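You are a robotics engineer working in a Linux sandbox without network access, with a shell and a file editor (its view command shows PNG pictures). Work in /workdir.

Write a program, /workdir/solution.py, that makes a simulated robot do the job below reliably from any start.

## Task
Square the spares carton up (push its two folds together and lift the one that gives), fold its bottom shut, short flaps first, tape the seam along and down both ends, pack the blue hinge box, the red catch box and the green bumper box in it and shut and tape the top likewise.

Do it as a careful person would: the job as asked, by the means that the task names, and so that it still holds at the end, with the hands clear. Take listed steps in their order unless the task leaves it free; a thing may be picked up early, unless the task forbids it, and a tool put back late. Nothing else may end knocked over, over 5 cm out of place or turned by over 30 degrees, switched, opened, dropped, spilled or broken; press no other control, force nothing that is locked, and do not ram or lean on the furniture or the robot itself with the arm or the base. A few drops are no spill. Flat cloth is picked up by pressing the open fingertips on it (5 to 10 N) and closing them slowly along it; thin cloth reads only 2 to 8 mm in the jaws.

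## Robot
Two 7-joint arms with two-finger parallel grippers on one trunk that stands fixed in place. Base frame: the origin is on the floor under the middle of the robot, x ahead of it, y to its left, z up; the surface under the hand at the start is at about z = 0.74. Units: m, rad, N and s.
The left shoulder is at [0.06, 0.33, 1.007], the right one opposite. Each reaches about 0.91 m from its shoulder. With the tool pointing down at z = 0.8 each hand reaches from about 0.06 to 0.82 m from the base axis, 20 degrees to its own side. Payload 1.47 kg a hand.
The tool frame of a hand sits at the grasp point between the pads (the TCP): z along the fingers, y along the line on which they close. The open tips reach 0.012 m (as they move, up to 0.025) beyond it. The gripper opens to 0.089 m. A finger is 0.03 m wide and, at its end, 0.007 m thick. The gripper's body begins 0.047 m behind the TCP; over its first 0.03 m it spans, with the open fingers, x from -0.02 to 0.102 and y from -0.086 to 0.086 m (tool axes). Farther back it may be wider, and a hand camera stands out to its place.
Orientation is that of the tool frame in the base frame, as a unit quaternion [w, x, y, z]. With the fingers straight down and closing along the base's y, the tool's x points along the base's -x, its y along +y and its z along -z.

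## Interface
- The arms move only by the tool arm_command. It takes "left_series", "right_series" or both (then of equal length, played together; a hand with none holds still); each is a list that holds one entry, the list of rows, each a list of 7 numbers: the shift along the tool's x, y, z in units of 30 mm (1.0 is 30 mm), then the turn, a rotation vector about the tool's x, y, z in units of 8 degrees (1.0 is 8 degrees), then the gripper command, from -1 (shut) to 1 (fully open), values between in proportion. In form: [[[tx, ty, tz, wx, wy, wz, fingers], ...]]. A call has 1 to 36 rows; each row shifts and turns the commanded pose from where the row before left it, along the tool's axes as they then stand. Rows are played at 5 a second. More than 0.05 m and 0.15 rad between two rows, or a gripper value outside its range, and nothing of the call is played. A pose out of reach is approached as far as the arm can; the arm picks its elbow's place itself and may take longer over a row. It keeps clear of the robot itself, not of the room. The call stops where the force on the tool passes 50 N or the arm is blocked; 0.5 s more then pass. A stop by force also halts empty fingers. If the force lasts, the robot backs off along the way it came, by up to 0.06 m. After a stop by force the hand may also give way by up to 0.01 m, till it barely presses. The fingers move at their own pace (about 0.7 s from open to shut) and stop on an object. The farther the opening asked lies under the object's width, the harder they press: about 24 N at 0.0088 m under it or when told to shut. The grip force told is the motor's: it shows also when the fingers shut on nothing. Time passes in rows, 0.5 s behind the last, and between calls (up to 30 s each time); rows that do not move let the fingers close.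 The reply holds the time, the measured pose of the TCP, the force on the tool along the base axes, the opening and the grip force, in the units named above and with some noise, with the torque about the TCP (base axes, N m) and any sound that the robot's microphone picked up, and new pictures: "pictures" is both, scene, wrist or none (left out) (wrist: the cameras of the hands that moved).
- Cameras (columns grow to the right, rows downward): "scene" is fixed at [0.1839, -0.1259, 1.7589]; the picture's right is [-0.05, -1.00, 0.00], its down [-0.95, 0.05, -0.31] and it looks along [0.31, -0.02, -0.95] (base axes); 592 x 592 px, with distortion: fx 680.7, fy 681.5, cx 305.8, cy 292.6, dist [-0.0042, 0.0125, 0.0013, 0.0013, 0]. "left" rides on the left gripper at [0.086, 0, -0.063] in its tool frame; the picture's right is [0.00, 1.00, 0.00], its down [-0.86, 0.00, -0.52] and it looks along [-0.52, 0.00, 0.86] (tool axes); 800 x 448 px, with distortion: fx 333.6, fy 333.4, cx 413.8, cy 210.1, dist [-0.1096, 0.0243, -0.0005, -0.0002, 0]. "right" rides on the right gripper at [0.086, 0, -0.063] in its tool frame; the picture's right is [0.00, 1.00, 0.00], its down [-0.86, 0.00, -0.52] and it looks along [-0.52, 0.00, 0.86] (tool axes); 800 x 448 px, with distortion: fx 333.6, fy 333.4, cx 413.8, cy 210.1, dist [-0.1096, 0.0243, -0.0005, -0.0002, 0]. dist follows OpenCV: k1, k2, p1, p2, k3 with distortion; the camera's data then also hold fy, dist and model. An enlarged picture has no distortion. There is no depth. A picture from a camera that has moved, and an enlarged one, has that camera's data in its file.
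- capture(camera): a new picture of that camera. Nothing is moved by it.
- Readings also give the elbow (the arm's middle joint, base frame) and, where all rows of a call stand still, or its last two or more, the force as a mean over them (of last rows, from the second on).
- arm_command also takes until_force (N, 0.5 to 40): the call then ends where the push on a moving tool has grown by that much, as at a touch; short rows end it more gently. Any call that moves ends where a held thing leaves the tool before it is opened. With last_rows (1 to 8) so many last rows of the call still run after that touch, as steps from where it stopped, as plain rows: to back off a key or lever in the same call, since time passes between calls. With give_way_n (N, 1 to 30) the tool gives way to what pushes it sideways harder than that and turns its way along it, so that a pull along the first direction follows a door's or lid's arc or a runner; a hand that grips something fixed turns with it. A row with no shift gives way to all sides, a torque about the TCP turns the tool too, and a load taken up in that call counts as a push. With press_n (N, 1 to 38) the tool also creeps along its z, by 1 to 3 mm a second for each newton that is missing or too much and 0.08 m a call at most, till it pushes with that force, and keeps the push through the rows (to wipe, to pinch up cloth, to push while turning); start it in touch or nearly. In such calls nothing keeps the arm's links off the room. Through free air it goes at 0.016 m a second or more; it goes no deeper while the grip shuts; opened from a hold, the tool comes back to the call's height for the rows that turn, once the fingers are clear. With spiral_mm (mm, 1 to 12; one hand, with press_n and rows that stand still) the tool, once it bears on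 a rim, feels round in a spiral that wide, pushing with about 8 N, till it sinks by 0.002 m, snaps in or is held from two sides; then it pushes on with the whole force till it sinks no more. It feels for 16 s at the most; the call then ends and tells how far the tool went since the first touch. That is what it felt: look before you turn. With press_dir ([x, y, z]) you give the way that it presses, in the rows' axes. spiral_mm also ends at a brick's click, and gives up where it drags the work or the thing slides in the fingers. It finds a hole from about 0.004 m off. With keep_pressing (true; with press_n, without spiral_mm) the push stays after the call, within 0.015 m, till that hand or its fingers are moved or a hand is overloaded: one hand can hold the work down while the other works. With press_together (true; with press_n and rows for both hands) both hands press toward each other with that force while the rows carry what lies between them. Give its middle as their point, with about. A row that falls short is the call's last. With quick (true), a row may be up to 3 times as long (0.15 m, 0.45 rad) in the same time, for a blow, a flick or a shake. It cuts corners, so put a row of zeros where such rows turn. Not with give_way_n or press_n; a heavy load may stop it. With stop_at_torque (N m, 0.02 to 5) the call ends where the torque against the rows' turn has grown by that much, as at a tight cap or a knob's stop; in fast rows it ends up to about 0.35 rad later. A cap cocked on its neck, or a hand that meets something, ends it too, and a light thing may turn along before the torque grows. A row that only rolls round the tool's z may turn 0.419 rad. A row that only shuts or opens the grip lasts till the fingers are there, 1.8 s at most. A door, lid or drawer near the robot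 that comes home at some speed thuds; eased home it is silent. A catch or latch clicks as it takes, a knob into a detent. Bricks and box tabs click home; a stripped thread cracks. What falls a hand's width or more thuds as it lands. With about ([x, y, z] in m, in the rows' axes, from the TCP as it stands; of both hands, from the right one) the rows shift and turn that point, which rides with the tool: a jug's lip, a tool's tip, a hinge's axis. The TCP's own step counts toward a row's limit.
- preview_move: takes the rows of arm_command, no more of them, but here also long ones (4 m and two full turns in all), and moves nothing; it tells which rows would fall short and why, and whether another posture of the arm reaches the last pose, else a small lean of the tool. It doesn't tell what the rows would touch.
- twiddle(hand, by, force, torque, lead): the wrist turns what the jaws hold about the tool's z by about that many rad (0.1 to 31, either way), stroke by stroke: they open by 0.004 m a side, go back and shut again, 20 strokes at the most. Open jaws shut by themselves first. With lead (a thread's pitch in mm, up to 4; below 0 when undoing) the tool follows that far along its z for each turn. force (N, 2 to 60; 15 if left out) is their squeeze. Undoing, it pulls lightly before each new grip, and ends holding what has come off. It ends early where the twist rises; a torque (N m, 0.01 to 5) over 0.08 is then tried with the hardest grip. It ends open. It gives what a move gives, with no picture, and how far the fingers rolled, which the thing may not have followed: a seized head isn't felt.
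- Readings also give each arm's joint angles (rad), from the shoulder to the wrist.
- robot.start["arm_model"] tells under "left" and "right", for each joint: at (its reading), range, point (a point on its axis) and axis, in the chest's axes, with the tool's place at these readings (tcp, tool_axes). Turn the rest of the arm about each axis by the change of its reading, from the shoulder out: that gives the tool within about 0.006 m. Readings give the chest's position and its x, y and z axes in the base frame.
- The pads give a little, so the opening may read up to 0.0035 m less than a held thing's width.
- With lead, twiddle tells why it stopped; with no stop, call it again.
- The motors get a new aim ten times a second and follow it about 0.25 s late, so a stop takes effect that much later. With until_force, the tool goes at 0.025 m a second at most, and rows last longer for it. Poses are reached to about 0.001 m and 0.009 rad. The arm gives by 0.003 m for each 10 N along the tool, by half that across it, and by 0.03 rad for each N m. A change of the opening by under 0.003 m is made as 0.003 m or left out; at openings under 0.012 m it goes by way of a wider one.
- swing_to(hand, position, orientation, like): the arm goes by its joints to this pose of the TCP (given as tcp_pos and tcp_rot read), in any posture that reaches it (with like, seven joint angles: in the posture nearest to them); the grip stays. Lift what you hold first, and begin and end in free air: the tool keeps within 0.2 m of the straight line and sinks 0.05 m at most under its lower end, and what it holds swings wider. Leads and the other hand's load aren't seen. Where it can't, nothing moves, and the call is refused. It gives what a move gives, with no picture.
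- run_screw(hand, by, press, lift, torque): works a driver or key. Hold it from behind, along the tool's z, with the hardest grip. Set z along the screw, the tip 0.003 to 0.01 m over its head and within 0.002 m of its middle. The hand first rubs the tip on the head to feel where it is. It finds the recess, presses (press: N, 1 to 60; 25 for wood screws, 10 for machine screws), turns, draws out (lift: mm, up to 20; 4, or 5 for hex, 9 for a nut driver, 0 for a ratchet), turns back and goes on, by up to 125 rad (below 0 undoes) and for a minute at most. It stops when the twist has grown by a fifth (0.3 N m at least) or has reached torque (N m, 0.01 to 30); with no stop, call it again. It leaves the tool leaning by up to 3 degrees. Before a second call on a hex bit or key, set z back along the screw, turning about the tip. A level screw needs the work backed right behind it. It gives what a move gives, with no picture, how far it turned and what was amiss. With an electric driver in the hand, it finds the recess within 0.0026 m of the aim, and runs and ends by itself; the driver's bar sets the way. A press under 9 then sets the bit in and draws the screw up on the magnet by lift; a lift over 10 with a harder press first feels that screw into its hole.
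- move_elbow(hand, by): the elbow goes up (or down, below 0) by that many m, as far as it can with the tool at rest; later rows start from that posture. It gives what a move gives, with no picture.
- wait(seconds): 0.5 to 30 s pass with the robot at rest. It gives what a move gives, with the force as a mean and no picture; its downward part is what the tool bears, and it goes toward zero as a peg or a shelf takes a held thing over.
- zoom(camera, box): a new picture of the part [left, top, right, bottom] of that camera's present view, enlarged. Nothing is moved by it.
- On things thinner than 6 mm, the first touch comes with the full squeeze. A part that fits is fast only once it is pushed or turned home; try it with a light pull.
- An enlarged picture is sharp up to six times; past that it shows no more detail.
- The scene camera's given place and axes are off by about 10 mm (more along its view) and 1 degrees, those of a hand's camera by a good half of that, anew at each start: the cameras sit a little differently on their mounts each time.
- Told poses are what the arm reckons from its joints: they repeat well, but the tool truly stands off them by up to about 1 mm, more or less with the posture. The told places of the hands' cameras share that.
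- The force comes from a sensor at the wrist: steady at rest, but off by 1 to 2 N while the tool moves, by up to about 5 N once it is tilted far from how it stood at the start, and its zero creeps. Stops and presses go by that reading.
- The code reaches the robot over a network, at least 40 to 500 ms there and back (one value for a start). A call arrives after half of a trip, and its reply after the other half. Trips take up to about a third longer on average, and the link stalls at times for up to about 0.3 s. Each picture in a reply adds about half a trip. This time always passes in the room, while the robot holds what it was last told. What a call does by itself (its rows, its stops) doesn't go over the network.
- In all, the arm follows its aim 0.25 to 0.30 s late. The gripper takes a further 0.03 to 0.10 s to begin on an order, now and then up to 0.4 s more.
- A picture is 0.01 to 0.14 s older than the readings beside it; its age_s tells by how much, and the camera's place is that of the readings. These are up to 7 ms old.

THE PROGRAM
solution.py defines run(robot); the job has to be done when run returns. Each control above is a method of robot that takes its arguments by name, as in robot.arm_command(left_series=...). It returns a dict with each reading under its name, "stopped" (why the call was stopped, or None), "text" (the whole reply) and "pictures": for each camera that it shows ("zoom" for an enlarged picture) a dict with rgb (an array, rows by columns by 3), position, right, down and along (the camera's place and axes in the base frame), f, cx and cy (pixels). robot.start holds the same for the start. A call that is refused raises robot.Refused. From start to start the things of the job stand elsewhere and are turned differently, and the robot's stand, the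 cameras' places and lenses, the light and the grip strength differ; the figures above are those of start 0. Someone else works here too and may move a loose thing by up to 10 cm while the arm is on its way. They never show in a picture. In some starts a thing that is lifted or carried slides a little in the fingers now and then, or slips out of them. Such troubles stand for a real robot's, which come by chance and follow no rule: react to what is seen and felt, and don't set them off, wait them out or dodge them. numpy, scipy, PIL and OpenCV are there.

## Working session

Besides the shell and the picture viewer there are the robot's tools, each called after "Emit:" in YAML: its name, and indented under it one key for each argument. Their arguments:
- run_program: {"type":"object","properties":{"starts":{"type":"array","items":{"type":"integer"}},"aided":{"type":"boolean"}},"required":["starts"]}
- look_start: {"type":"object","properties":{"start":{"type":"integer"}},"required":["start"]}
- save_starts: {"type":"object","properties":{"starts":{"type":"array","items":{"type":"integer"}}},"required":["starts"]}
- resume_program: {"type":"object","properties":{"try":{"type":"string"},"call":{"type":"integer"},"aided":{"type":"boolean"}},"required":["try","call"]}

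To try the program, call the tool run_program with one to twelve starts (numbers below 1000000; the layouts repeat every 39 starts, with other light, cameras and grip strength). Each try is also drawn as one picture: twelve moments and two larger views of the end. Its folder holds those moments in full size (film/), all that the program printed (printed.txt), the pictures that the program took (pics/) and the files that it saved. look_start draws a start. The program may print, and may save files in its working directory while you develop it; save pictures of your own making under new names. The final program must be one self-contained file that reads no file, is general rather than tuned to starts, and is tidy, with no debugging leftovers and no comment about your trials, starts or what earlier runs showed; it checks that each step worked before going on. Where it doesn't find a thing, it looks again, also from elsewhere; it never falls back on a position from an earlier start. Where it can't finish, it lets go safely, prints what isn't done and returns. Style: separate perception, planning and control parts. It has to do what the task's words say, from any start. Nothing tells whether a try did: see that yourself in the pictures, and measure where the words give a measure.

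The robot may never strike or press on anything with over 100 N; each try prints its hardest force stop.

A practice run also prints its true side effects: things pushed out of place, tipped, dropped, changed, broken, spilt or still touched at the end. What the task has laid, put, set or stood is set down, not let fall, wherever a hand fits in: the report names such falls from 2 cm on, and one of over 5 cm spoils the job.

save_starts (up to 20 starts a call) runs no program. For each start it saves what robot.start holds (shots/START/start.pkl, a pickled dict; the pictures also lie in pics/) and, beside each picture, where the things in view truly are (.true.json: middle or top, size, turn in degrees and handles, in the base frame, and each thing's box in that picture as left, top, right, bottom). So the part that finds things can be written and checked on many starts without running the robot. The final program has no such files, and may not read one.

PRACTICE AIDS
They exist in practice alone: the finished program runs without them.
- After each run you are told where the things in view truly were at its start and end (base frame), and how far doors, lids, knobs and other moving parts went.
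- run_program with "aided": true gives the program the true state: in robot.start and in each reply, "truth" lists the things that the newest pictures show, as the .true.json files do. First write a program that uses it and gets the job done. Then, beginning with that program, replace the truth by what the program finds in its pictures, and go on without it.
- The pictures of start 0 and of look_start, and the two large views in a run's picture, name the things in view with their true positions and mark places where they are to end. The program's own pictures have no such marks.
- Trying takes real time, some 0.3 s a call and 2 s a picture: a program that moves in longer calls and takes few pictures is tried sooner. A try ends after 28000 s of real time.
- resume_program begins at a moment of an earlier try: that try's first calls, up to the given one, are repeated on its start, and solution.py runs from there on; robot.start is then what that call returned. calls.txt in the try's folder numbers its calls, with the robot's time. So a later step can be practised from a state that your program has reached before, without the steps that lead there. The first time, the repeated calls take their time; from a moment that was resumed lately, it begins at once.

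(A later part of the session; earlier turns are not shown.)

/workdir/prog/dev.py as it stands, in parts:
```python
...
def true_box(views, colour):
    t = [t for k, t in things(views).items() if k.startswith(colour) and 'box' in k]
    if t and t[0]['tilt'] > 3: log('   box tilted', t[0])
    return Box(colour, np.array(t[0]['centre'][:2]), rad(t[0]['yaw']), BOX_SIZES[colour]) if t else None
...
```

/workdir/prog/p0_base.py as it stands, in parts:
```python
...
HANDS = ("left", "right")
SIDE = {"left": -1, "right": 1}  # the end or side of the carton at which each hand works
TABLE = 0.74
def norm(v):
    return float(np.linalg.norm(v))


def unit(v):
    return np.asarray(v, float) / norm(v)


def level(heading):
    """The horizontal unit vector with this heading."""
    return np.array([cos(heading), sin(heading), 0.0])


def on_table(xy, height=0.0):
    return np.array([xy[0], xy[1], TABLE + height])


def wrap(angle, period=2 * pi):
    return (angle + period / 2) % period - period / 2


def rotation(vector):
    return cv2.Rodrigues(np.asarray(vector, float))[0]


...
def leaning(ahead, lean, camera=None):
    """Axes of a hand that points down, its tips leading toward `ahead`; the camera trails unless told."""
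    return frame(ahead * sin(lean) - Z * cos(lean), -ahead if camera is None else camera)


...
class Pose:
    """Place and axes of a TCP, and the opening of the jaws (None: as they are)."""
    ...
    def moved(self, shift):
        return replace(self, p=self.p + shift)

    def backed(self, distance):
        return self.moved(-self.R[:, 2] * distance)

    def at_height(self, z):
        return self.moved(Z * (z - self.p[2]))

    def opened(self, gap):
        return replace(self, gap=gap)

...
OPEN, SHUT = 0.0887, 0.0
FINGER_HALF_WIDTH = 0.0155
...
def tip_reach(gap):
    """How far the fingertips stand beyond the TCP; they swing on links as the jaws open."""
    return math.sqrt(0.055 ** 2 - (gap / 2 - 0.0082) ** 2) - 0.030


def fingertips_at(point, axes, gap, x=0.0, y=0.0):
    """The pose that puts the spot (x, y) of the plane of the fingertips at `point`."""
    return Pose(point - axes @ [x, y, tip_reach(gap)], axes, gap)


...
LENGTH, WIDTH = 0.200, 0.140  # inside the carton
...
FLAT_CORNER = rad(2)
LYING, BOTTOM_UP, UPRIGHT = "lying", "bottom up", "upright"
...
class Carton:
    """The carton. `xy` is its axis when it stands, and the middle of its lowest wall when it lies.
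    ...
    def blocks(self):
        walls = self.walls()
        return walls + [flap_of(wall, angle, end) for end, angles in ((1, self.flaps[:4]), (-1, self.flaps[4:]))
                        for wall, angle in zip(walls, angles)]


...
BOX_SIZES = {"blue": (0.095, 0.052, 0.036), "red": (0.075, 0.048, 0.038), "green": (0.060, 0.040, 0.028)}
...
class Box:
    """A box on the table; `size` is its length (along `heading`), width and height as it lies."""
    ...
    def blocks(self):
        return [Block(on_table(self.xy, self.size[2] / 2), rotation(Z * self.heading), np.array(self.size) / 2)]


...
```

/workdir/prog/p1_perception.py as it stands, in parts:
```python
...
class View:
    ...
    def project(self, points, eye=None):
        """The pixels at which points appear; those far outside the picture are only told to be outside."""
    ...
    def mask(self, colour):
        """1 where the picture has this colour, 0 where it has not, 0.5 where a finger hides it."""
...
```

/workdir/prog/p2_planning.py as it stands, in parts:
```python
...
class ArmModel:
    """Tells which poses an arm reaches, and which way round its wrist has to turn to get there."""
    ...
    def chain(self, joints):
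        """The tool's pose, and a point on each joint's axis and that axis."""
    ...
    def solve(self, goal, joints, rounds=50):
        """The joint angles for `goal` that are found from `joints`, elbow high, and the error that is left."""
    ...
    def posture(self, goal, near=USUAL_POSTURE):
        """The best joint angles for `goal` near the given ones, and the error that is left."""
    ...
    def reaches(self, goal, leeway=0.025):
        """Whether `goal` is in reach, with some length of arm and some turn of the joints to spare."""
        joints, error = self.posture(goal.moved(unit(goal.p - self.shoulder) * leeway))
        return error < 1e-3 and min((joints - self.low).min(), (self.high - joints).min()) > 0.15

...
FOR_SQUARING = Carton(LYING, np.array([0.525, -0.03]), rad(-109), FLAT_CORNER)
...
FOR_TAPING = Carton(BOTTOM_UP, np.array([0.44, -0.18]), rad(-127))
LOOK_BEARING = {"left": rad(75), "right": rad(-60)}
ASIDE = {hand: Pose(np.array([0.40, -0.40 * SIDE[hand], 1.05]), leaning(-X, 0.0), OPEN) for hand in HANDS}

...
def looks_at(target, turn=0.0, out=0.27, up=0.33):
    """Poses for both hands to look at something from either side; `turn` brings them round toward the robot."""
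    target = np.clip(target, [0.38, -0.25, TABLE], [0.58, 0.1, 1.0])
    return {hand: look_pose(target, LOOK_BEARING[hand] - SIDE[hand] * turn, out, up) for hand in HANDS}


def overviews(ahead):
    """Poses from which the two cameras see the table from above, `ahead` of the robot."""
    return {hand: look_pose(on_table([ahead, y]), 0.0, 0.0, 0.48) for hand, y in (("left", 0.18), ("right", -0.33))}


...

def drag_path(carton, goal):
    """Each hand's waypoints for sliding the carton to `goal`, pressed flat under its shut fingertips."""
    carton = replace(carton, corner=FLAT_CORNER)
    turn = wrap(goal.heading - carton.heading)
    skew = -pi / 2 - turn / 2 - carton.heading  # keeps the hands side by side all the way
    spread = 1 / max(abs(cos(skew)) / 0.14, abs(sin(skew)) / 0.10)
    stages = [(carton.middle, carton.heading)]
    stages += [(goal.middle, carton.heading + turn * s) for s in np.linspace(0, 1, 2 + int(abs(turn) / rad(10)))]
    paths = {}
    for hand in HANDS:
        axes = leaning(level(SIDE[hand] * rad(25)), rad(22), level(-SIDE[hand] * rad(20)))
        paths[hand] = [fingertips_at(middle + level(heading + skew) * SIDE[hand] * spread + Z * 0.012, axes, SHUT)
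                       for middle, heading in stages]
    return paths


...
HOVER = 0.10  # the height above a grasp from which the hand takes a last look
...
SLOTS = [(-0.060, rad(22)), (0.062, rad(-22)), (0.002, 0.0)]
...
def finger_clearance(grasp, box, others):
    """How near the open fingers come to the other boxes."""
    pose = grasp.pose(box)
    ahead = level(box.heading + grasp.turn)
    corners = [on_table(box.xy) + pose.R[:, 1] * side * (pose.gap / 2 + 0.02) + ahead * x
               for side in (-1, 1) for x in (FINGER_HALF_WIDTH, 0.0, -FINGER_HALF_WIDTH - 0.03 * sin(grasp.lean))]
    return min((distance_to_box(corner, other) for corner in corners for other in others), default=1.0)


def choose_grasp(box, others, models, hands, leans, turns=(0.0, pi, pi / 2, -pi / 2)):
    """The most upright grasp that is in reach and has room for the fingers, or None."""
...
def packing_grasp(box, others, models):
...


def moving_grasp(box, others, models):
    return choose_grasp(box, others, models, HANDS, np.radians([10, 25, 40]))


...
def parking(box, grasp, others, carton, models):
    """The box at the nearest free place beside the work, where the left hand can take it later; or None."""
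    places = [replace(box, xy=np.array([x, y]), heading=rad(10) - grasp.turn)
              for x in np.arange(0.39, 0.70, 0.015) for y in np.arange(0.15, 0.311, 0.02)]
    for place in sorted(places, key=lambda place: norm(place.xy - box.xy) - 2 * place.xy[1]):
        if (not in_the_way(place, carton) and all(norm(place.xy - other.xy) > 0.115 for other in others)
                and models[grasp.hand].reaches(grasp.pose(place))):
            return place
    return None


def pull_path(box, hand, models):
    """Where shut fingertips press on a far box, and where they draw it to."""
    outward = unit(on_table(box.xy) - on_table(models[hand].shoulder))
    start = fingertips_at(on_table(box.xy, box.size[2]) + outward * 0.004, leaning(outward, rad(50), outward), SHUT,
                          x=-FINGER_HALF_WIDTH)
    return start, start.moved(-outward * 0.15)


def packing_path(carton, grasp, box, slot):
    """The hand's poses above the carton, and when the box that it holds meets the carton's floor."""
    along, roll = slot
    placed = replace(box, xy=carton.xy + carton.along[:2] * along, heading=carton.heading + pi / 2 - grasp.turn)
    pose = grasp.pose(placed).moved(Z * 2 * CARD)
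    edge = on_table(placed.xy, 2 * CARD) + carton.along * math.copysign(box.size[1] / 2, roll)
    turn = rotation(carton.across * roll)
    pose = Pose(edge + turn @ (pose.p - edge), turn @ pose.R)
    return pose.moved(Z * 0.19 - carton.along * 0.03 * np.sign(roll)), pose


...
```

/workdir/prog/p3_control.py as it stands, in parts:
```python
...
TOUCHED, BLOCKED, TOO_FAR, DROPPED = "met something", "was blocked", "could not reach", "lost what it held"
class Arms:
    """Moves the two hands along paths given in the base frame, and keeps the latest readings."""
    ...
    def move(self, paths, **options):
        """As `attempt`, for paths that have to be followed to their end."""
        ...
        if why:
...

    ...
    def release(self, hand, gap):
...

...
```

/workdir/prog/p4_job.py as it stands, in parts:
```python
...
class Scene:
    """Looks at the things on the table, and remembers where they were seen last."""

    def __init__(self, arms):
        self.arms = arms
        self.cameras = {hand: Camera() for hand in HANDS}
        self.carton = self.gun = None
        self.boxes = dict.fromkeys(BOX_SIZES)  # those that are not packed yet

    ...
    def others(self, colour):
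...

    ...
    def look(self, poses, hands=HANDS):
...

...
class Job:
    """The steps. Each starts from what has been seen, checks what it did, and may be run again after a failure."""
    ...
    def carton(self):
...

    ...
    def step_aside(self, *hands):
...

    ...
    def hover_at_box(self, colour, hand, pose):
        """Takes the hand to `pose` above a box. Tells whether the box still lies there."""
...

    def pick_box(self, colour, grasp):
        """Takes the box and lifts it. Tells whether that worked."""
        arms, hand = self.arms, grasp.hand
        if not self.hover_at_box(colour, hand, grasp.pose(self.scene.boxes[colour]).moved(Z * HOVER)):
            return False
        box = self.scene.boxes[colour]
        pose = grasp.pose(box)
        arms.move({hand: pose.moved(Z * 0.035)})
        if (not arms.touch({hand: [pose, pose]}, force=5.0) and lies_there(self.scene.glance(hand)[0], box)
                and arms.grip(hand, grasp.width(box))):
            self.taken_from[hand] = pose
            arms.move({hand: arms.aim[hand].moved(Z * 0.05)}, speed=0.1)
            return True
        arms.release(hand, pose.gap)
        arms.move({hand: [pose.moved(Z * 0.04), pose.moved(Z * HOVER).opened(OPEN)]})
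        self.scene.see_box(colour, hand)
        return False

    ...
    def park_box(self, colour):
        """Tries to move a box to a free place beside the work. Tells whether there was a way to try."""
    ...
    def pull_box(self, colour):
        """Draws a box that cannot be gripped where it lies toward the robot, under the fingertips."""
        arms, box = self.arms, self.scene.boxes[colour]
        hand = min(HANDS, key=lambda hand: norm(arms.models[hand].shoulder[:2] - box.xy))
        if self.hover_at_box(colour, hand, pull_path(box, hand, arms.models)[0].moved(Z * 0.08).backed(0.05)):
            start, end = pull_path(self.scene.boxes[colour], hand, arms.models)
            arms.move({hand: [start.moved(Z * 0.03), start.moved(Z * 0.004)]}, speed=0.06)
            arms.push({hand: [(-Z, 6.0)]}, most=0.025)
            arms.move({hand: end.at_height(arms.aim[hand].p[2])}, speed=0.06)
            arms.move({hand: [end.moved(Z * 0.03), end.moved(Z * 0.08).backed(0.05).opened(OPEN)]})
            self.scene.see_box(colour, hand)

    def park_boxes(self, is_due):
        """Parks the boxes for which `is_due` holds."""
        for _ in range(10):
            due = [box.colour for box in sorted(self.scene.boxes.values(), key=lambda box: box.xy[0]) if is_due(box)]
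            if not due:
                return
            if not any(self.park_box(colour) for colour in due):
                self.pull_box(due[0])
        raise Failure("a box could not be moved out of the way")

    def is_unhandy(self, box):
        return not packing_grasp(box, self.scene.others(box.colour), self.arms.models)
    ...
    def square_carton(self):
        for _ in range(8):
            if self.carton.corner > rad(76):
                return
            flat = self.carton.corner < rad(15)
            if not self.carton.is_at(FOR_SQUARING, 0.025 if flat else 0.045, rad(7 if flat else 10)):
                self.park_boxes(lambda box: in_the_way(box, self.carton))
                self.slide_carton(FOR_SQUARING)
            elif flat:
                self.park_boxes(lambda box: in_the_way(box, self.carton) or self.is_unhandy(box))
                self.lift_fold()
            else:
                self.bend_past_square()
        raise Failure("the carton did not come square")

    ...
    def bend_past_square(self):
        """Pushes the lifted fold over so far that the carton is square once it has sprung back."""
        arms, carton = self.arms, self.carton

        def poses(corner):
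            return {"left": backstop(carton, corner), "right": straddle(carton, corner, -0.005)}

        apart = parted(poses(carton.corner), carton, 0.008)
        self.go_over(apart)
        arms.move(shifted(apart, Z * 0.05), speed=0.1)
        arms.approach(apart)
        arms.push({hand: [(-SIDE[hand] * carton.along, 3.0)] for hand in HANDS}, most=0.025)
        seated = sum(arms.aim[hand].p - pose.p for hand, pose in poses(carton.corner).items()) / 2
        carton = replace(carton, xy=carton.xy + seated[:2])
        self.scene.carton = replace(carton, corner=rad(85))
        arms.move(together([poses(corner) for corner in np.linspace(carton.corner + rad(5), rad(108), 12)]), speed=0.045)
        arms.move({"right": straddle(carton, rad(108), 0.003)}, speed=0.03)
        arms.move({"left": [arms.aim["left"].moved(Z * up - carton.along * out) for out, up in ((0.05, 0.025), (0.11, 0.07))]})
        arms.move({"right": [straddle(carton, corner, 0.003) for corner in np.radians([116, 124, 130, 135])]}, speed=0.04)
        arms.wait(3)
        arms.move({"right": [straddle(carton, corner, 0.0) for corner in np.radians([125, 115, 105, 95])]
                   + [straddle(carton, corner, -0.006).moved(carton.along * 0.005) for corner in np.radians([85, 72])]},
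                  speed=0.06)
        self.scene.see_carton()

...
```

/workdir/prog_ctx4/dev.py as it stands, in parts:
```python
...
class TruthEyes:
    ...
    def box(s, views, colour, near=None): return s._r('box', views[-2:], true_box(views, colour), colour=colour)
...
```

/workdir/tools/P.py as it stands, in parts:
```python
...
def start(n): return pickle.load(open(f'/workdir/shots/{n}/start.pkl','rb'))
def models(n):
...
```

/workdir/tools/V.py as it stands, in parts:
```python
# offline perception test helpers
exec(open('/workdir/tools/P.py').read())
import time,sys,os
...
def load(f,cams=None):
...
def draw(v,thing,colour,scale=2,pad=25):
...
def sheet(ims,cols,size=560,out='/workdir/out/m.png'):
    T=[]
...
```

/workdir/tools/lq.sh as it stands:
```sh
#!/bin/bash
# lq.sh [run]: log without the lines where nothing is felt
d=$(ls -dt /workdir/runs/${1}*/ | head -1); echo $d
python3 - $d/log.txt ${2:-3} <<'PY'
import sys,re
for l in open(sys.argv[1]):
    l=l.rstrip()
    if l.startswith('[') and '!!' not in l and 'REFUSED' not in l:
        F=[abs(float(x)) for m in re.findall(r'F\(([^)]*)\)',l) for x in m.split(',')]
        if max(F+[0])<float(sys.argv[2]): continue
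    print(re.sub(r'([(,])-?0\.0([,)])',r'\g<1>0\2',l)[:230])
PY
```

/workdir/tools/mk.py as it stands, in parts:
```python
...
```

```bash
cd /workdir; cat > tools/dry.py <<'EOF'
# dry.py layouts... : kinematic dry run of squaring (parking, drag) and of taking the boxes, on true layouts
exec(open('/workdir/tools/P.py').read())
import sys
def f3(v, n=2): return '(' + ','.join(('%.' + str(n) + 'f') % x for x in v) + ')'
L=pickle.load(open('/workdir/out/layouts.pkl','rb'))
def outline(p):
    g=p.gap/2; t=tip_reach(p.gap); k=np.interp(p.gap,[0,.043,.055,.0887],[.05,.0695,.074,.086])
    P=[(x,s*(g+y),z) for s in(-1,1) for x in(-.0155,.0155) for y,z in((0,t),(.0075,t),(.0135,t-.02))]
    P+=[(x,s*k,-.05) for s in(-1,1) for x in(-.0155,.0155)]+[(x,s*.051,z) for s in(-1,0,1) for x,z in((-.02,-.047),(.028,-.047),(-.038,-.1),(.036,-.1),(-.038,-.15),(.036,-.15))]
    P+=[(x,s*.012,-b) for s in(-1,1) for x,b in((.094,.066),(.106,.086),(.086,.098),(.073,.077),(-.055,.08),(-.055,.116))]
    P+=[(.045*cos(a),.045*sin(a),-b) for a in np.arange(0,6.2,.785) for b in(.18,.24)]
    return p.p+np.array(P)@p.R.T
def dist(P,b):
    return np.linalg.norm(np.maximum(abs((P-b.middle)@b.axes)-b.half,0),axis=1).min()
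class Fake(Arms):
    def __init__(s,st,job):
        s.robot=None; s.models={h:ArmModel(type('R',(),{'start':st}).start,h) for h in HANDS}; s.readings=dict(st)
        s.aim={h:Arms.pose(s,h) for h in HANDS}; s.q={h:Arms.joints(s,h) for h in HANDS}; s.loads={}; s.job=job; s.notes={}; s.rows=0
    def pose(s,h): return s.aim[h]
    def joints(s,h): return s.q[h]
    def forces(s): return {h:np.zeros(3) for h in HANDS}
    def wait(s,t): pass
    def push(s,*a,**k): pass
    def touch(s,paths,**k): s.move(paths); return False
    def set_down(s,h,pose,gap): s.move({h:pose.opened(None)}); s.release(h,gap)
    def grip(s,h,w): s.loads[h]=w; s.aim[h]=s.aim[h].opened(w); return True
    def swing(s,h,goal):
        s.q[h],e=s.models[h].posture(goal); s.aim[h]=goal.opened(s.aim[h].gap if goal.gap is None else goal.gap); s.note('swing '+h,-1)
        if e>.002: s.note('SWING FAIL '+h,-e)
    def note(s,what,v):
        fr=[f.name for f in traceback.extract_stack() if f.name in vars(Job) or f.name in vars(Scene)]
        k=what+' '+'>'.join([f for f in fr if f not in('go_over','__init__')][-2:]); s.notes[k]=min(s.notes.get(k,9),v)
    def _play(s,paths,**o):
        n=len(next(iter(paths.values())))
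        for i in range(n):
            s.rows+=1
            for h in paths:
                p=paths[h][i]; p=p.opened(s.aim[h].gap if p.gap is None else p.gap)
                q,e=s.models[h].solve(p,s.q[h],6)
                if e>.002: q,e=s.models[h].solve(p,q,30)
                s.q[h]=q; s.aim[h]=p
                if e>.003:
                    s.note('REACH '+h,-e)
                    if e>.02 or i==n-1:
                        s.aim[h]=s.models[h].chain(q)[0].opened(p.gap); return TOO_FAR
            O={h:outline(s.aim[h]) for h in HANDS}
            d=np.linalg.norm(O['left'][:,None]-O['right'][None],axis=2).min()
            if d<.04: s.note('hands',d)
            for h in paths:
                for b in s.job.scene.boxes.values():
                    if b.colour!=s.job.target or h!=s.job.hand:
                        d=dist(O[h],b.blocks()[0])
                        if d<.008: s.note(f'box {b.colour} {h}',d)
                if O[h][:,2].min()<TABLE-.002: s.note('table '+h,O[h][:,2].min()-TABLE)
                if s.job.leaf is not None:
                    P=(O[h]-s.job.leaf[0])@rotation(Z*s.job.leaf[1]); 
                    d=np.maximum(np.maximum(abs(P[:,0])-.21,P[:,2]-.133),(-P[:,1]-.0965+(P[:,2]+.133)*.364)*.94).min()
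                    if d<.02: s.note('leaflet '+h,d)
        return None
import traceback
def run(i):
    l=L[i]; T=l['T']; job=Job.__new__(Job); job.arms=a=Fake(start(i),job); job.scene=sc=Scene(a); job.gun_home=None; job.taken_from={}; job.slots=list(SLOTS)
    job.target=job.hand=None; job.leaf=(np.array(T['leaflet']['centre']),rad(T['leaflet']['yaw'])) if 'leaflet' in T else None
    sc.boxes={c:Box(c,np.array(t['centre'][:2]),rad(t['yaw']),BOX_SIZES[c]) for c in BOX_SIZES for k,t in T.items() if k.startswith(c) and 'box' in k}
    c=Carton(LYING,np.array(l['xy']),wrap(rad(l['yaw'])+2)-2,FLAT_CORNER); out=[]
    sc.glance=lambda *h:[None]*len(h)
    for h,p in overviews(.62).items(): a.swing(h,p)
    sc.look(looks_at(c.middle)); sc.look(looks_at(c.middle,rad(35),.2,.24)); sc.carton=c
    sc.see_box=lambda c,h:True
    def see_carton(*g,**k):
        sc.carton=g[0] if g else sc.carton; sc.look(looks_at(sc.carton.middle))
    sc.see_carton=see_carton
    globals()['lies_there']=lambda *a:True
    pick=job.pick_box
    def pick_box(c,g): job.target,job.hand=c,g.hand; out.append(f'{c[0]}:{g.hand[0]}{math.degrees(g.lean):.0f}'); return pick(c,g)
    job.pick_box=pick_box
    pull=job.pull_box
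    def pull_box(c):
        out.append('PULL '+c); job.target=c; job.hand=min(HANDS,key=lambda h:norm(a.models[h].shoulder[:2]-sc.boxes[c].xy)); pull(c); s,e=pull_path(sc.boxes[c],job.hand,a.models); sc.boxes[c]=replace(sc.boxes[c],xy=sc.boxes[c].xy+(e.p-s.p)[:2])
    job.pull_box=pull_box
    slide=job.slide_carton
    def slide_carton(g): job.target=None; out.append('slide'); slide(g)
    job.slide_carton=slide_carton
    try:
        job.square_carton()
        for k in list(sc.boxes):
            g=packing_grasp(sc.boxes[k],sc.others(k),a.models)
            if not g: out.append('NOGRASP '+k); continue
            sc.carton=replace(FOR_TAPING,stance=UPRIGHT); job.target,job.hand=k,'left'; pick(k,g); a.release('left',OPEN); del sc.boxes[k]
    except Failure as e: out.append('FAIL '+str(e))
    print(i,a.rows,*out,'|',*[f'[{k} {v*1000:.0f}]' for k,v in a.notes.items() if k.strip() not in('swing left','swing right')],flush=True)
for i in map(int,sys.argv[1:]): run(i)
EOF
time python3 tools/dry.py 3 4 29
```

```text
3 534 b:l10 g:l25 slide |
4 585 b:l10 r:l10 slide g:l40 | [box red left square_carton>bend_past_square 4]
29 231 slide g:r40 PULL red FAIL a hand could not reach | [hands park_box>put_box 33] [hands hover_at_box>step_aside 33] [REACH left pull_box>pull_box -28]
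real	0m39.653s
user	0m39.759s
sys	0m0.064s
```

```bash
cd /workdir; (python3 tools/dry.py $(seq 0 19) > out/dry1.txt 2>&1 &); python3 tools/dry.py $(seq 20 38) > out/dry2.txt 2>&1; sleep 25; cat out/dry1.txt out/dry2.txt
```

```text
0 209 b:l10 r:l10 g:l10 slide FAIL a hand could not reach | [REACH right slide_carton>slide_carton -26] [swing left slide_carton>slide_carton -1000] [swing right slide_carton>slide_carton -1000]
1 487 b:l10 g:l10 slide | [box blue left square_carton>bend_past_square 6]
2 509 g:l10 b:l10 slide | [box blue left square_carton>bend_past_square 6]
3 534 b:l10 g:l25 slide |
4 585 b:l10 r:l10 slide g:l40 | [box red left square_carton>bend_past_square 4]
5 588 g:l10 b:l10 slide r:l10 |
6 584 r:l10 b:l10 slide g:l10 |
7 514 b:l10 r:l40 slide |
8 506 b:l10 g:l10 slide |
9 562 r:l10 b:l10 g:r10 slide | [hands park_box>put_box 4] [hands slide_carton>slide_carton 3] [swing right see_carton>look -1000]
10 461 b:l10 slide | [box blue left square_carton>bend_past_square 6]
11 509 b:l10 slide r:l25 | [box blue left square_carton>bend_past_square 6]
12 519 g:l10 r:l10 slide |
13 559 r:l10 b:l10 slide g:l25 |
14 583 b:l10 r:l10 slide g:l25 | [box red left square_carton>bend_past_square 4]
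15 485 b:l10 r:l10 slide |
16 530 b:l10 slide g:l10 | [leaflet left pick_box>pick_box 17]
17 605 b:l10 slide r:l25 g:r25 | [box blue left square_carton>bend_past_square 8]
18 480 r:l10 b:l10 slide |
19 520 b:l10 r:l40 slide |
20 529 r:l10 slide g:l40 |
21 576 b:l10 r:l10 slide g:l10 |
22 558 b:l10 slide g:l10 | [box blue left square_carton>bend_past_square 8]
23 574 b:l10 g:l10 slide r:l40 |
24 495 g:l10 r:l10 slide |
25 518 b:l10 slide g:l25 |
26 515 b:l10 slide g:l25 |
27 231 b:l10 g:l10 slide PULL red FAIL a hand could not reach | [REACH left pull_box>pull_box -29]
28 531 b:l10 slide g:l10 |
29 231 slide g:r40 PULL red FAIL a hand could not reach | [hands park_box>put_box 33] [hands hover_at_box>step_aside 33] [REACH left pull_box>pull_box -28]
30 524 r:l10 slide g:l10 |
31 627 r:l10 slide g:l40 b:l40 | [swing left park_box>put_box -1000]
32 582 g:l10 b:l10 slide r:l10 |
33 559 r:l10 g:l10 b:l25 slide |
34 550 g:l10 b:l10 r:l10 slide | [box blue left square_carton>bend_past_square 6]
35 556 b:l10 r:l10 g:l10 slide |
36 542 r:l10 b:l10 g:l10 slide | [box red left square_carton>bend_past_square 6]
37 567 r:l10 b:l10 slide g:l25 | [box blue left square_carton>bend_past_square 6]
38 548 b:l10 slide r:l10 |
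```

```bash
cd /workdir; python3 - <<'EOF'
s=open('prog/p2_planning.py').read()
s=s.replace('''ASIDE = {hand: Pose(np.array([0.40, -0.40 * SIDE[hand], 1.05]), leaning(-X, 0.0), OPEN) for hand in HANDS}''',
'''ASIDE = {"left": Pose(np.array([0.34, 0.47, 1.12]), leaning(-X, 0.0), OPEN),
         "right": Pose(np.array([0.40, -0.42, 1.06]), leaning(-X, 0.0), OPEN)}''')
s=s.replace('''def drag_path(carton, goal):''','''def next_slide(carton):
    """The flat carton after one more slide toward the place for squaring; a wide turn takes two."""
    turn = wrap(FOR_SQUARING.heading - carton.heading)
    heading = carton.heading + (turn if abs(turn) < rad(60) else turn / 2)
    return replace(FOR_SQUARING, xy=(FOR_SQUARING.middle - level(heading) * WIDTH / 2)[:2], heading=heading)


def drag_path(carton, goal):''')
s=s.replace('''    corners = [on_table(box.xy) + pose.R[:, 1] * side * (pose.gap / 2 + 0.02) + ahead * x
               for side in (-1, 1) for x in (FINGER_HALF_WIDTH, 0.0, -FINGER_HALF_WIDTH - 0.03 * sin(grasp.lean))]
''','''    corners = [on_table(box.xy) + pose.R[:, 1] * side * (pose.gap / 2 + 0.02) + ahead * x
               for side in (-1, 1) for x in (FINGER_HALF_WIDTH, 0.0, -FINGER_HALF_WIDTH - 0.03 * sin(grasp.lean))]
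    if grasp.lean > rad(45):  # the hand's body comes down to the boxes' height
        corners += [on_table(box.xy - [x, y] @ np.array([ahead, pose.R[:, 1]])[:, :2])
                    for x in (0.06, 0.09, 0.12) for y in (-0.03, 0.0, 0.03)]
''')
s=s.replace("np.radians([10, 25, 40]))","np.radians([10, 25, 40, 52]))")
a=s.index('def pull_path('); b=s.index('def packing_path')
s=s[:a]+'''def pull_path(box, model):
    """Where shut fingertips press on a far box, and where they draw it to; they lean no more than they must."""
    outward = unit(on_table(box.xy) - on_table(model.shoulder))

    def pose_at(point):
        poses = [fingertips_at(point, leaning(outward, rad(lean), outward), SHUT, x=-FINGER_HALF_WIDTH)
                 for lean in range(10, 61, 10)]
        return next(filter(model.reaches, poses), poses[-1])
    top = on_table(box.xy, box.size[2]) + outward * 0.004
    return pose_at(top), pose_at(top - outward * 0.15)


'''+s[b:]
open('prog/p2_planning.py','w').write(s)
s=open('prog/p4_job.py').read()
s=s.replace('''        if self.hover_at_box(colour, hand, pull_path(box, hand, arms.models)[0].moved(Z * 0.08).backed(0.05)):
            start, end = pull_path(self.scene.boxes[colour], hand, arms.models)
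''','''        if self.hover_at_box(colour, hand, pull_path(box, arms.models[hand])[0].moved(Z * 0.06).backed(0.05)):
            start, end = pull_path(self.scene.boxes[colour], arms.models[hand])
''')
s=s.replace('''            arms.move({hand: end.at_height(arms.aim[hand].p[2])}, speed=0.06)
''','''            arms.move({hand: end.moved(arms.aim[hand].p - start.p)}, speed=0.06)
''')
s=s.replace('''[end.moved(Z * 0.03), end.moved(Z * 0.08).backed(0.05).opened(OPEN)]''','''[end.moved(Z * 0.03), end.moved(Z * 0.06).backed(0.05).opened(OPEN)]''')
s=s.replace('''                self.pull_box(due[0])
''','''                self.pull_box(due[0])
            if self.arms.aim["right"].p[1] > 0:
                self.step_aside("right")
''')
s=s.replace("self.slide_carton(FOR_SQUARING)","self.slide_carton(next_slide(self.carton))")
s=s.replace("for out, up in ((0.05, 0.025), (0.11, 0.07))]})","for out, up in ((0.04, 0.04), (0.11, 0.08))]})")
open('prog/p4_job.py','w').write(s)
s=open('tools/dry.py').read()
s=s.replace("pull_path(sc.boxes[c],job.hand,a.models)","pull_path(sc.boxes[c],a.models[job.hand])")
open('tools/dry.py','w').write(s)
EOF
(python3 tools/dry.py 0 9 27 4 34 > out/dry1.txt 2>&1 &); python3 tools/dry.py 29 17 38 19 ; sleep 5; cat out/dry1.txt
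```

```text
29 764 slide slide r:l52 g:r40 PULL blue PULL blue b:l10 | [box red left pull_box>pull_box 5] [box red left pick_box>pick_box 1]
17 661 b:l10 slide slide r:l25 g:r25 |
38 580 b:l10 slide slide r:l10 | [swing right see_carton>look -1000]
19 566 b:l10 r:l40 slide slide |
0 602 b:l10 r:l10 g:l10 slide slide |
9 584 r:l10 b:l10 g:r10 slide |
27 566 b:l10 g:l10 slide r:l52 | [REACH left park_box>put_box -29] [swing left park_box>put_box -1000]
4 588 b:l10 r:l10 slide g:l40 |
34 589 g:l10 b:l10 r:l10 slide slide |
```

```bash
cd /workdir; python3 - <<'EOF'
s=open('prog/p2_planning.py').read()
s=s.replace('''                and models[grasp.hand].reaches(grasp.pose(place))):''','''                and all(models[grasp.hand].reaches(grasp.pose(place).moved(Z * up)) for up in (0.0, HOVER))):''')
open('prog/p2_planning.py','w').write(s)
s=open('prog/p4_job.py').read()
s=s.replace('''            due = [box.colour for box in sorted(self.scene.boxes.values(), key=lambda box: box.xy[0]) if is_due(box)]
            if not due:
                return
            if not any(self.park_box(colour) for colour in due):
                self.pull_box(due[0])
''','''            due = sorted(filter(is_due, self.scene.boxes.values()), key=lambda box: box.xy[0])
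            if not due:
                return
            far = [box for box in due if not moving_grasp(box, [], self.arms.models)]
            if far or not any(self.park_box(box.colour) for box in due):
                self.pull_box((far or due)[0].colour)
''')
open('prog/p4_job.py','w').write(s)
EOF
(python3 tools/dry.py 27 > out/dry1.txt 2>&1 &); python3 tools/dry.py 29;  cat out/dry1.txt; python3 tools/mk.py -r 2
```

```text
29 760 slide slide PULL blue PULL blue b:l10 r:l52 g:r40 |
27 566 b:l10 g:l10 slide r:l52 | [REACH left park_box>put_box -29] [swing left park_box>put_box -1000]
built 2037
```

Emit:
run_program:
  starts: [29]
  aided: true

```text
start 29: the program ran to its end; ended at 821 s after 276 calls; force stops 0; side effects: none; picture: runs/054_start29/film.png
truly, at the start (base frame, m): blue hinge box middle [0.907, 0.241, 0.758], turned 82.0 degrees; spares carton inside top [0.631, 0.2, 0.813], turned -175.0 degrees; red catch box middle [0.841, 0.023, 0.759], turned -176.0 degrees; green bumper box middle [0.864, -0.097, 0.754], turned -96.0 degrees; spares carton back top flap middle [0.502, 0.058, 0.751], turned to 0.0 degrees (shut 90.0, open 0.0); spares carton right top flap middle [0.472, 0.059, 0.744], turned to -0.0 degrees (shut 90.0, open 0.0); spares carton back bottom flap middle [0.488, 0.23, 0.751], turned to 0.0 degrees (shut 90.0, open 0.0); spares carton right bottom flap middle [0.458, 0.223, 0.744], turned to -0.0 degrees (shut 90.0, open 0.0); spares carton back wall middle [0.495, 0.144, 0.751], turned to 178.0 degrees (shut 90.0, open 0.0); spares carton right wall middle [0.465, 0.141, 0.744], turned to 2.0 degrees (shut 90.0, open 0.0); spares carton front top flap middle [0.642, 0.07, 0.742], turned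 to 0.0 degrees (shut 90.0, open 0.0); spares carton left top flap middle [0.671, 0.076, 0.748], turned to 0.0 degrees (shut 90.0, open 0.0); spares carton front bottom flap middle [0.627, 0.242, 0.742], turned to 0.0 degrees (shut 90.0, open 0.0); spares carton left bottom flap middle [0.657, 0.24, 0.748], turned to 0.0 degrees (shut 90.0, open 0.0); spares carton left wall middle [0.664, 0.158, 0.748], turned to 2.0 degrees (shut 90.0, open 0.0)
truly, at the end (base frame, m): spares carton middle [0.523, -0.022, 0.742], turned -109.0 degrees; blue hinge box middle [0.759, 0.257, 0.758], turned 82.0 degrees; spares carton inside top [0.481, -0.008, 0.814], turned -109.0 degrees; red catch box middle [0.841, 0.023, 0.759], turned -176.0 degrees; green bumper box middle [0.864, -0.097, 0.754], turned -96.0 degrees; red tape gun middle [0.649, -0.4, 0.769], turned -3.0 degrees; spares carton back top flap middle [0.56, -0.183, 0.75], turned to 0.5 degrees (shut 90.0, open 0.0); spares carton left wall middle [0.533, 0.006, 0.748], turned to 2.0 degrees (shut 90.0, open 0.0); spares carton left bottom flap middle [0.455, 0.033, 0.748], turned to 0.5 degrees (shut 90.0, open 0.0); spares carton back wall middle [0.478, -0.155, 0.751], turned to 178.0 degrees (shut 90.0, open 0.0); spares carton left top flap middle [0.611, -0.02, 0.748], turned to 0.0 degrees (shut 90.0, open 0.0); spares carton front bottom flap middle [0.441, 0.006, 0.742], turned to -0.1 degrees (shut 90.0, open 0.0); spares carton front top flap middle [0.605, -0.05, 0.742], turned to 0.1 degrees (shut 90.0, open 0.0)
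truly, parts that move: spares carton back top flap turns from 90 (shut) to 0 (open) degrees: 0 at the start, 0 to 0.7 on the way, 0.5 at the end; spares carton right top flap turns from 90 (shut) to 0 (open) degrees: -0 at the start, -0 to -0 on the way, -0 at the end; spares carton back bottom flap turns from 90 (shut) to 0 (open) degrees: 0 at the start, 0 to 0.6 on the way, 0.4 at the end; spares carton right bottom flap turns from 90 (shut) to 0 (open) degrees: -0 at the start, -0 to -0 on the way, -0 at the end; spares carton back wall turns from 90 (shut) to 0 (open) degrees: 178 at the start, 178 to 178 on the way, 178 at the end; spares carton right wall turns from 90 (shut) to 0 (open) degrees: 2 at the start, 2 to 2 on the way, 2 at the end; spares carton front top flap turns from 90 (shut) to 0 (open) degrees: 0 at the start, 0 to 0.1 on the way, 0.1 at the end; spares carton left top flap turns from 90 (shut) to 0 (open) degrees: 0 at the start, 0 to 0 on the way, 0 at the end
retry @118 a box could not be moved out of the way | square_carton>park_boxes
retry @195 a box could not be moved out of the way | square_carton>park_boxes
retry @275 a box could not be moved out of the way | square_carton>park_boxes
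```

```bash
cd /workdir; tools/lq.sh 054 7 | cut -c1-200 | head -90
```

```text
/workdir/runs/054_start29/
==== step 0 finding the things @0
  >> find_flat_carton[6] lying (0.6341,0.1561) h-175.3 a2.1 (-0,-0,0,-0,-0,0,0,0) s=0.94 ERR (0.2,-0.4) h-0.1 a-0.2 true(0,-0,0,0) 9.7s
  >> find_gun[6] gun (0.6477,-0.4042,0.7690) h1.0 s=0.78 ERR (-1.3,-4.2,0) r(0,-0.0,4.0) 0.7s
  >> find_box[6] blue (0.9069,0.2384) h80.8 s=0.56 ERR (-0.1,-2.6) h-1.2 0.4s
  >> find_box[6] red (0.8408,0.0216) h4.7 s=0.89 ERR (-0.2,-1.4) h0.7 0.3s
  >> find_box[6] green (0.8622,-0.0978) h82.3 s=0.59 ERR (-1.8,-0.8) h-1.7 0.3s
==== step 1 squaring the carton @12
-- square_carton @12
-- park_boxes @12
-- slide_carton lying (0.5575,-0.0532) h-142.1 a2.0 (0,0,0,0,0,0,0,0) @12
[18] 42s x2 |l F(2.2,-0.8,7.7) e(-1,1,5) |r F(2.9,2.2,9.1) e(-1,-1,6)
[19] 47s x22 |l F(-2.2,0.8,5.8) e(-1,1,6) |r F(5.0,0.6,12.8) e(-2,-2,5)
  >> find_carton[2] lying (0.5557,-0.0392) h-142.3 a2.3 (1,0,0,0,0,0,1,0) s=0.95 ERR (0.4,-0.3) h-0.2 a-0.1 true(0,0,1,0) 0.2s
-- park_boxes @23
-- slide_carton lying (0.5250,-0.0300) h-109.0 a2.0 (0,0,0,0,0,0,0,0) @23
[31] 68s x2 |l F(2.0,-3.3,9.8) e(-1,0,4) |r F(3.3,-0.4,13.4) e(2,0,3)
[32] 69s x2 |l F(1.2,-2.2,7.3) e(-1,0,3) |r F(1.9,-0.1,9.6) e(2,-0,2)
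[33] 70s x2 |l F(0.3,-2.6,8.2) e(-1,0,3) |r F(2.2,-0.3,10.8) e(2,-0,2)
[34] 73s x11 |l F(-1.5,0.2,7.4) e(-2,2,3) |r F(2.5,-0.3,7.4) e(2,1,2)
  >> find_carton[2] lying (0.5226,-0.0216) h-108.9 a2.4 (0,0,0,-1,-1,0,1,0) s=0.92 ERR (-0.5,-0.8) h-0.0 a0.1 true(0,0,0,0) 0.2s
-- park_boxes @40
-- pull_box blue @40
  >> find_box[1] blue (0.9094,0.2411) h81.1 s=0.67 ERR (2.4,0.1) h-0.9 0.3s
  >> find_box[1] blue (0.7564,0.2574) h87.9 s=0.30 ERR (-2.6,0.4) h5.9 0.3s
  >> find_box[2] blue (0.7594,0.2573) h82.2 s=0.88 ERR (0.4,0.3) h0.2 0.3s
-- pull_box blue @55
  >> find_box[1] blue (0.7563,0.2571) h87.6 s=0.29 ERR (-2.7,0.1) h5.6 0.4s
  >> find_box[2] blue (0.7594,0.2574) h82.0 s=0.88 ERR (0.4,0.4) h0.0 0.3s
-- pull_box blue @62
  >> find_box[1] blue (0.7572,0.2578) h87.2 s=0.33 ERR (-1.8,0.8) h5.2 0.3s
  >> find_box[2] blue (0.7595,0.2576) h82.2 s=0.88 ERR (0.5,0.6) h0.2 0.3s
-- pull_box blue @69
  >> find_box[1] blue (0.7568,0.2579) h87.3 s=0.33 ERR (-2.2,0.9) h5.3 0.3s
  >> find_box[2] blue (0.7597,0.2575) h82.0 s=0.88 ERR (0.7,0.5) h0.0 0.3s
-- pull_box blue @76
  >> find_box[1] blue (0.7567,0.2575) h86.9 s=0.32 ERR (-2.3,0.5) h4.9 0.4s
  >> find_box[2] blue (0.7595,0.2574) h82.0 s=0.87 ERR (0.5,0.4) h0.0 0.3s
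-- pull_box blue @83
  >> find_box[1] blue (0.7564,0.2575) h87.8 s=0.30 ERR (-2.6,0.5) h5.8 0.4s
  >> find_box[2] blue (0.7596,0.2573) h82.2 s=0.89 ERR (0.6,0.3) h0.2 0.3s
-- pull_box blue @90
  >> find_box[1] blue (0.7565,0.2577) h87.5 s=0.32 ERR (-2.5,0.7) h5.5 0.3s
  >> find_box[2] blue (0.7593,0.2573) h82.0 s=0.87 ERR (0.3,0.3) h0.0 0.4s
-- pull_box blue @97
  >> find_box[1] blue (0.7562,0.2575) h87.8 s=0.29 ERR (-2.8,0.5) h5.8 0.3s
  >> find_box[2] blue (0.7596,0.2572) h82.1 s=0.89 ERR (0.6,0.2) h0.1 0.4s
-- pull_box blue @104
  >> find_box[1] blue (0.7565,0.2576) h88.3 s=0.30 ERR (-2.5,0.6) h6.3 0.4s
  >> find_box[2] blue (0.7595,0.2572) h82.3 s=0.88 ERR (0.5,0.2) h0.3 0.3s
-- pull_box blue @111
  >> find_box[1] blue (0.7597,0.2540) h82.5 ON SIDE s=0.26 ERR (0.7,-3.0) h0.5 0.4s
  >> find_box[2] blue (0.7594,0.2574) h82.1 s=0.87 ERR (0.4,0.4) h0.1 0.3s
!!!! RETRY Failure('a box could not be moved out of the way') square_carton>park_boxes
   snap batf=0 lew=2 lebf=0 baw=178 letf=0 frbf=-0 frtf=0
-- let_go @119
  >> find_carton[2] lying (0.5226,-0.0216) h-108.9 a2.3 (0,0,0,-1,-1,0,1,0) s=0.92 ERR (-0.5,-0.8) h-0.0 a-0.0 true(0,0,0,0) 0.3s
  >> find_box[2] blue (0.7593,0.2574) h82.3 s=0.88 ERR (0.3,0.4) h0.3 0.3s
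  >> find_box[2] red (0.8416,0.0216) h4.3 s=0.70 ERR (0.6,-1.4) h0.3 0.2s
  >> find_box[2] green (0.8620,-0.0978) h82.4 s=0.57 ERR (-2.0,-0.8) h-1.6 0.2s
-- square_carton @125
-- park_boxes @125
-- pull_box blue @125
  >> find_box[1] blue (0.7576,0.2580) h88.0 s=0.32 ERR (-1.4,1.0) h6.0 0.4s
  >> find_box[2] blue (0.7594,0.2571) h82.1 s=0.89 ERR (0.4,0.1) h0.1 0.3s
-- pull_box blue @132
  >> find_box[1] blue (0.7572,0.2580) h87.4 s=0.32 ERR (-1.8,1.0) h5.4 0.3s
  >> find_box[2] blue (0.7595,0.2572) h82.0 s=0.88 ERR (0.5,0.2) h0.0 0.4s
-- pull_box blue @139
  >> find_box[1] blue (0.7562,0.2577) h87.4 s=0.31 ERR (-2.8,0.7) h5.4 0.3s
  >> find_box[2] blue (0.7594,0.2575) h81.9 s=0.87 ERR (0.4,0.5) h-0.1 0.3s
-- pull_box blue @146
  >> find_box[1] blue (0.7596,0.2539) h80.0 ON SIDE s=0.26 ERR (0.6,-3.1) h-2.0 0.3s
  >> find_box[2] blue (0.7594,0.2571) h82.0 s=0.88 ERR (0.4,0.1) h0.0 0.6s
-- pull_box blue @153
  >> find_box[1] blue (0.7565,0.2574) h87.2 s=0.32 ERR (-2.5,0.4) h5.2 0.3s
  >> find_box[2] blue (0.7595,0.2573) h82.0 s=0.87 ERR (0.5,0.3) h0.0 0.3s
-- pull_box blue @160
  >> find_box[1] blue (0.7558,0.2574) h88.2 s=0.28 ERR (-3.2,0.4) h6.2 0.2s
  >> find_box[2] blue (0.7594,0.2575) h82.2 s=0.88 ERR (0.4,0.5) h0.2 0.3s
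-- pull_box blue @167
  >> find_box[1] blue (0.7567,0.2575) h87.1 s=0.31 ERR (-2.3,0.5) h5.1 0.4s
  >> find_box[2] blue (0.7594,0.2575) h82.0 s=0.87 ERR (0.4,0.5) h0.0 0.3s
-- pull_box blue @174
  >> find_box[1] blue (0.7570,0.2577) h87.3 s=0.32 ERR (-2.0,0.7) h5.3 0.3s
  >> find_box[2] blue (0.7596,0.2574) h82.1 s=0.89 ERR (0.6,0.4) h0.1 0.3s
-- pull_box blue @181
  >> find_box[1] blue (0.7561,0.2576) h88.0 s=0.30 ERR (-2.9,0.6) h6.0 0.3s
  >> find_box[2] blue (0.7595,0.2573) h82.0 s=0.88 ERR (0.5,0.3) h0.0 0.3s
-- pull_box blue @188
```

```bash
cd /workdir; ls runs/054_start29/looks | grep box | head -12 | tr '\n' ' '; cat > /tmp/a.py <<'EOF'
exec(open('/workdir/tools/V.py').read())
ims=[]
for f in sorted(glob.glob('/workdir/runs/054*/looks/*find_box*'))[3:7]:
    vs,m=load(f); t=true_box(vs,'blue'); v=vs[0]
    ims+=[draw(v,t,'blue',3,25)]
    k=(v.mask('blue')*255).astype('u1'); c=v.project(t.blocks()[0].middle).astype(int); ims+=[cv2.cvtColor(cv2.resize(k[max(c[1]-80,0):c[1]+80,max(c[0]-80,0):c[0]+80],None,fx=2,fy=2),8)]
sheet(ims,4,330)
EOF
python3 /tmp/a.py
```

```text
0012_find_box_10.pkl 0012_find_box_8.pkl 0012_find_box_9.pkl 0044_find_box_18.pkl 0052_find_box_20.pkl 0055_find_box_23.pkl 0059_find_box_25.pkl 0062_find_box_28.pkl 0066_find_box_30.pkl 0069_find_box_33.pkl 0073_find_box_35.pkl 0076_find_box_38.pkl 
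```

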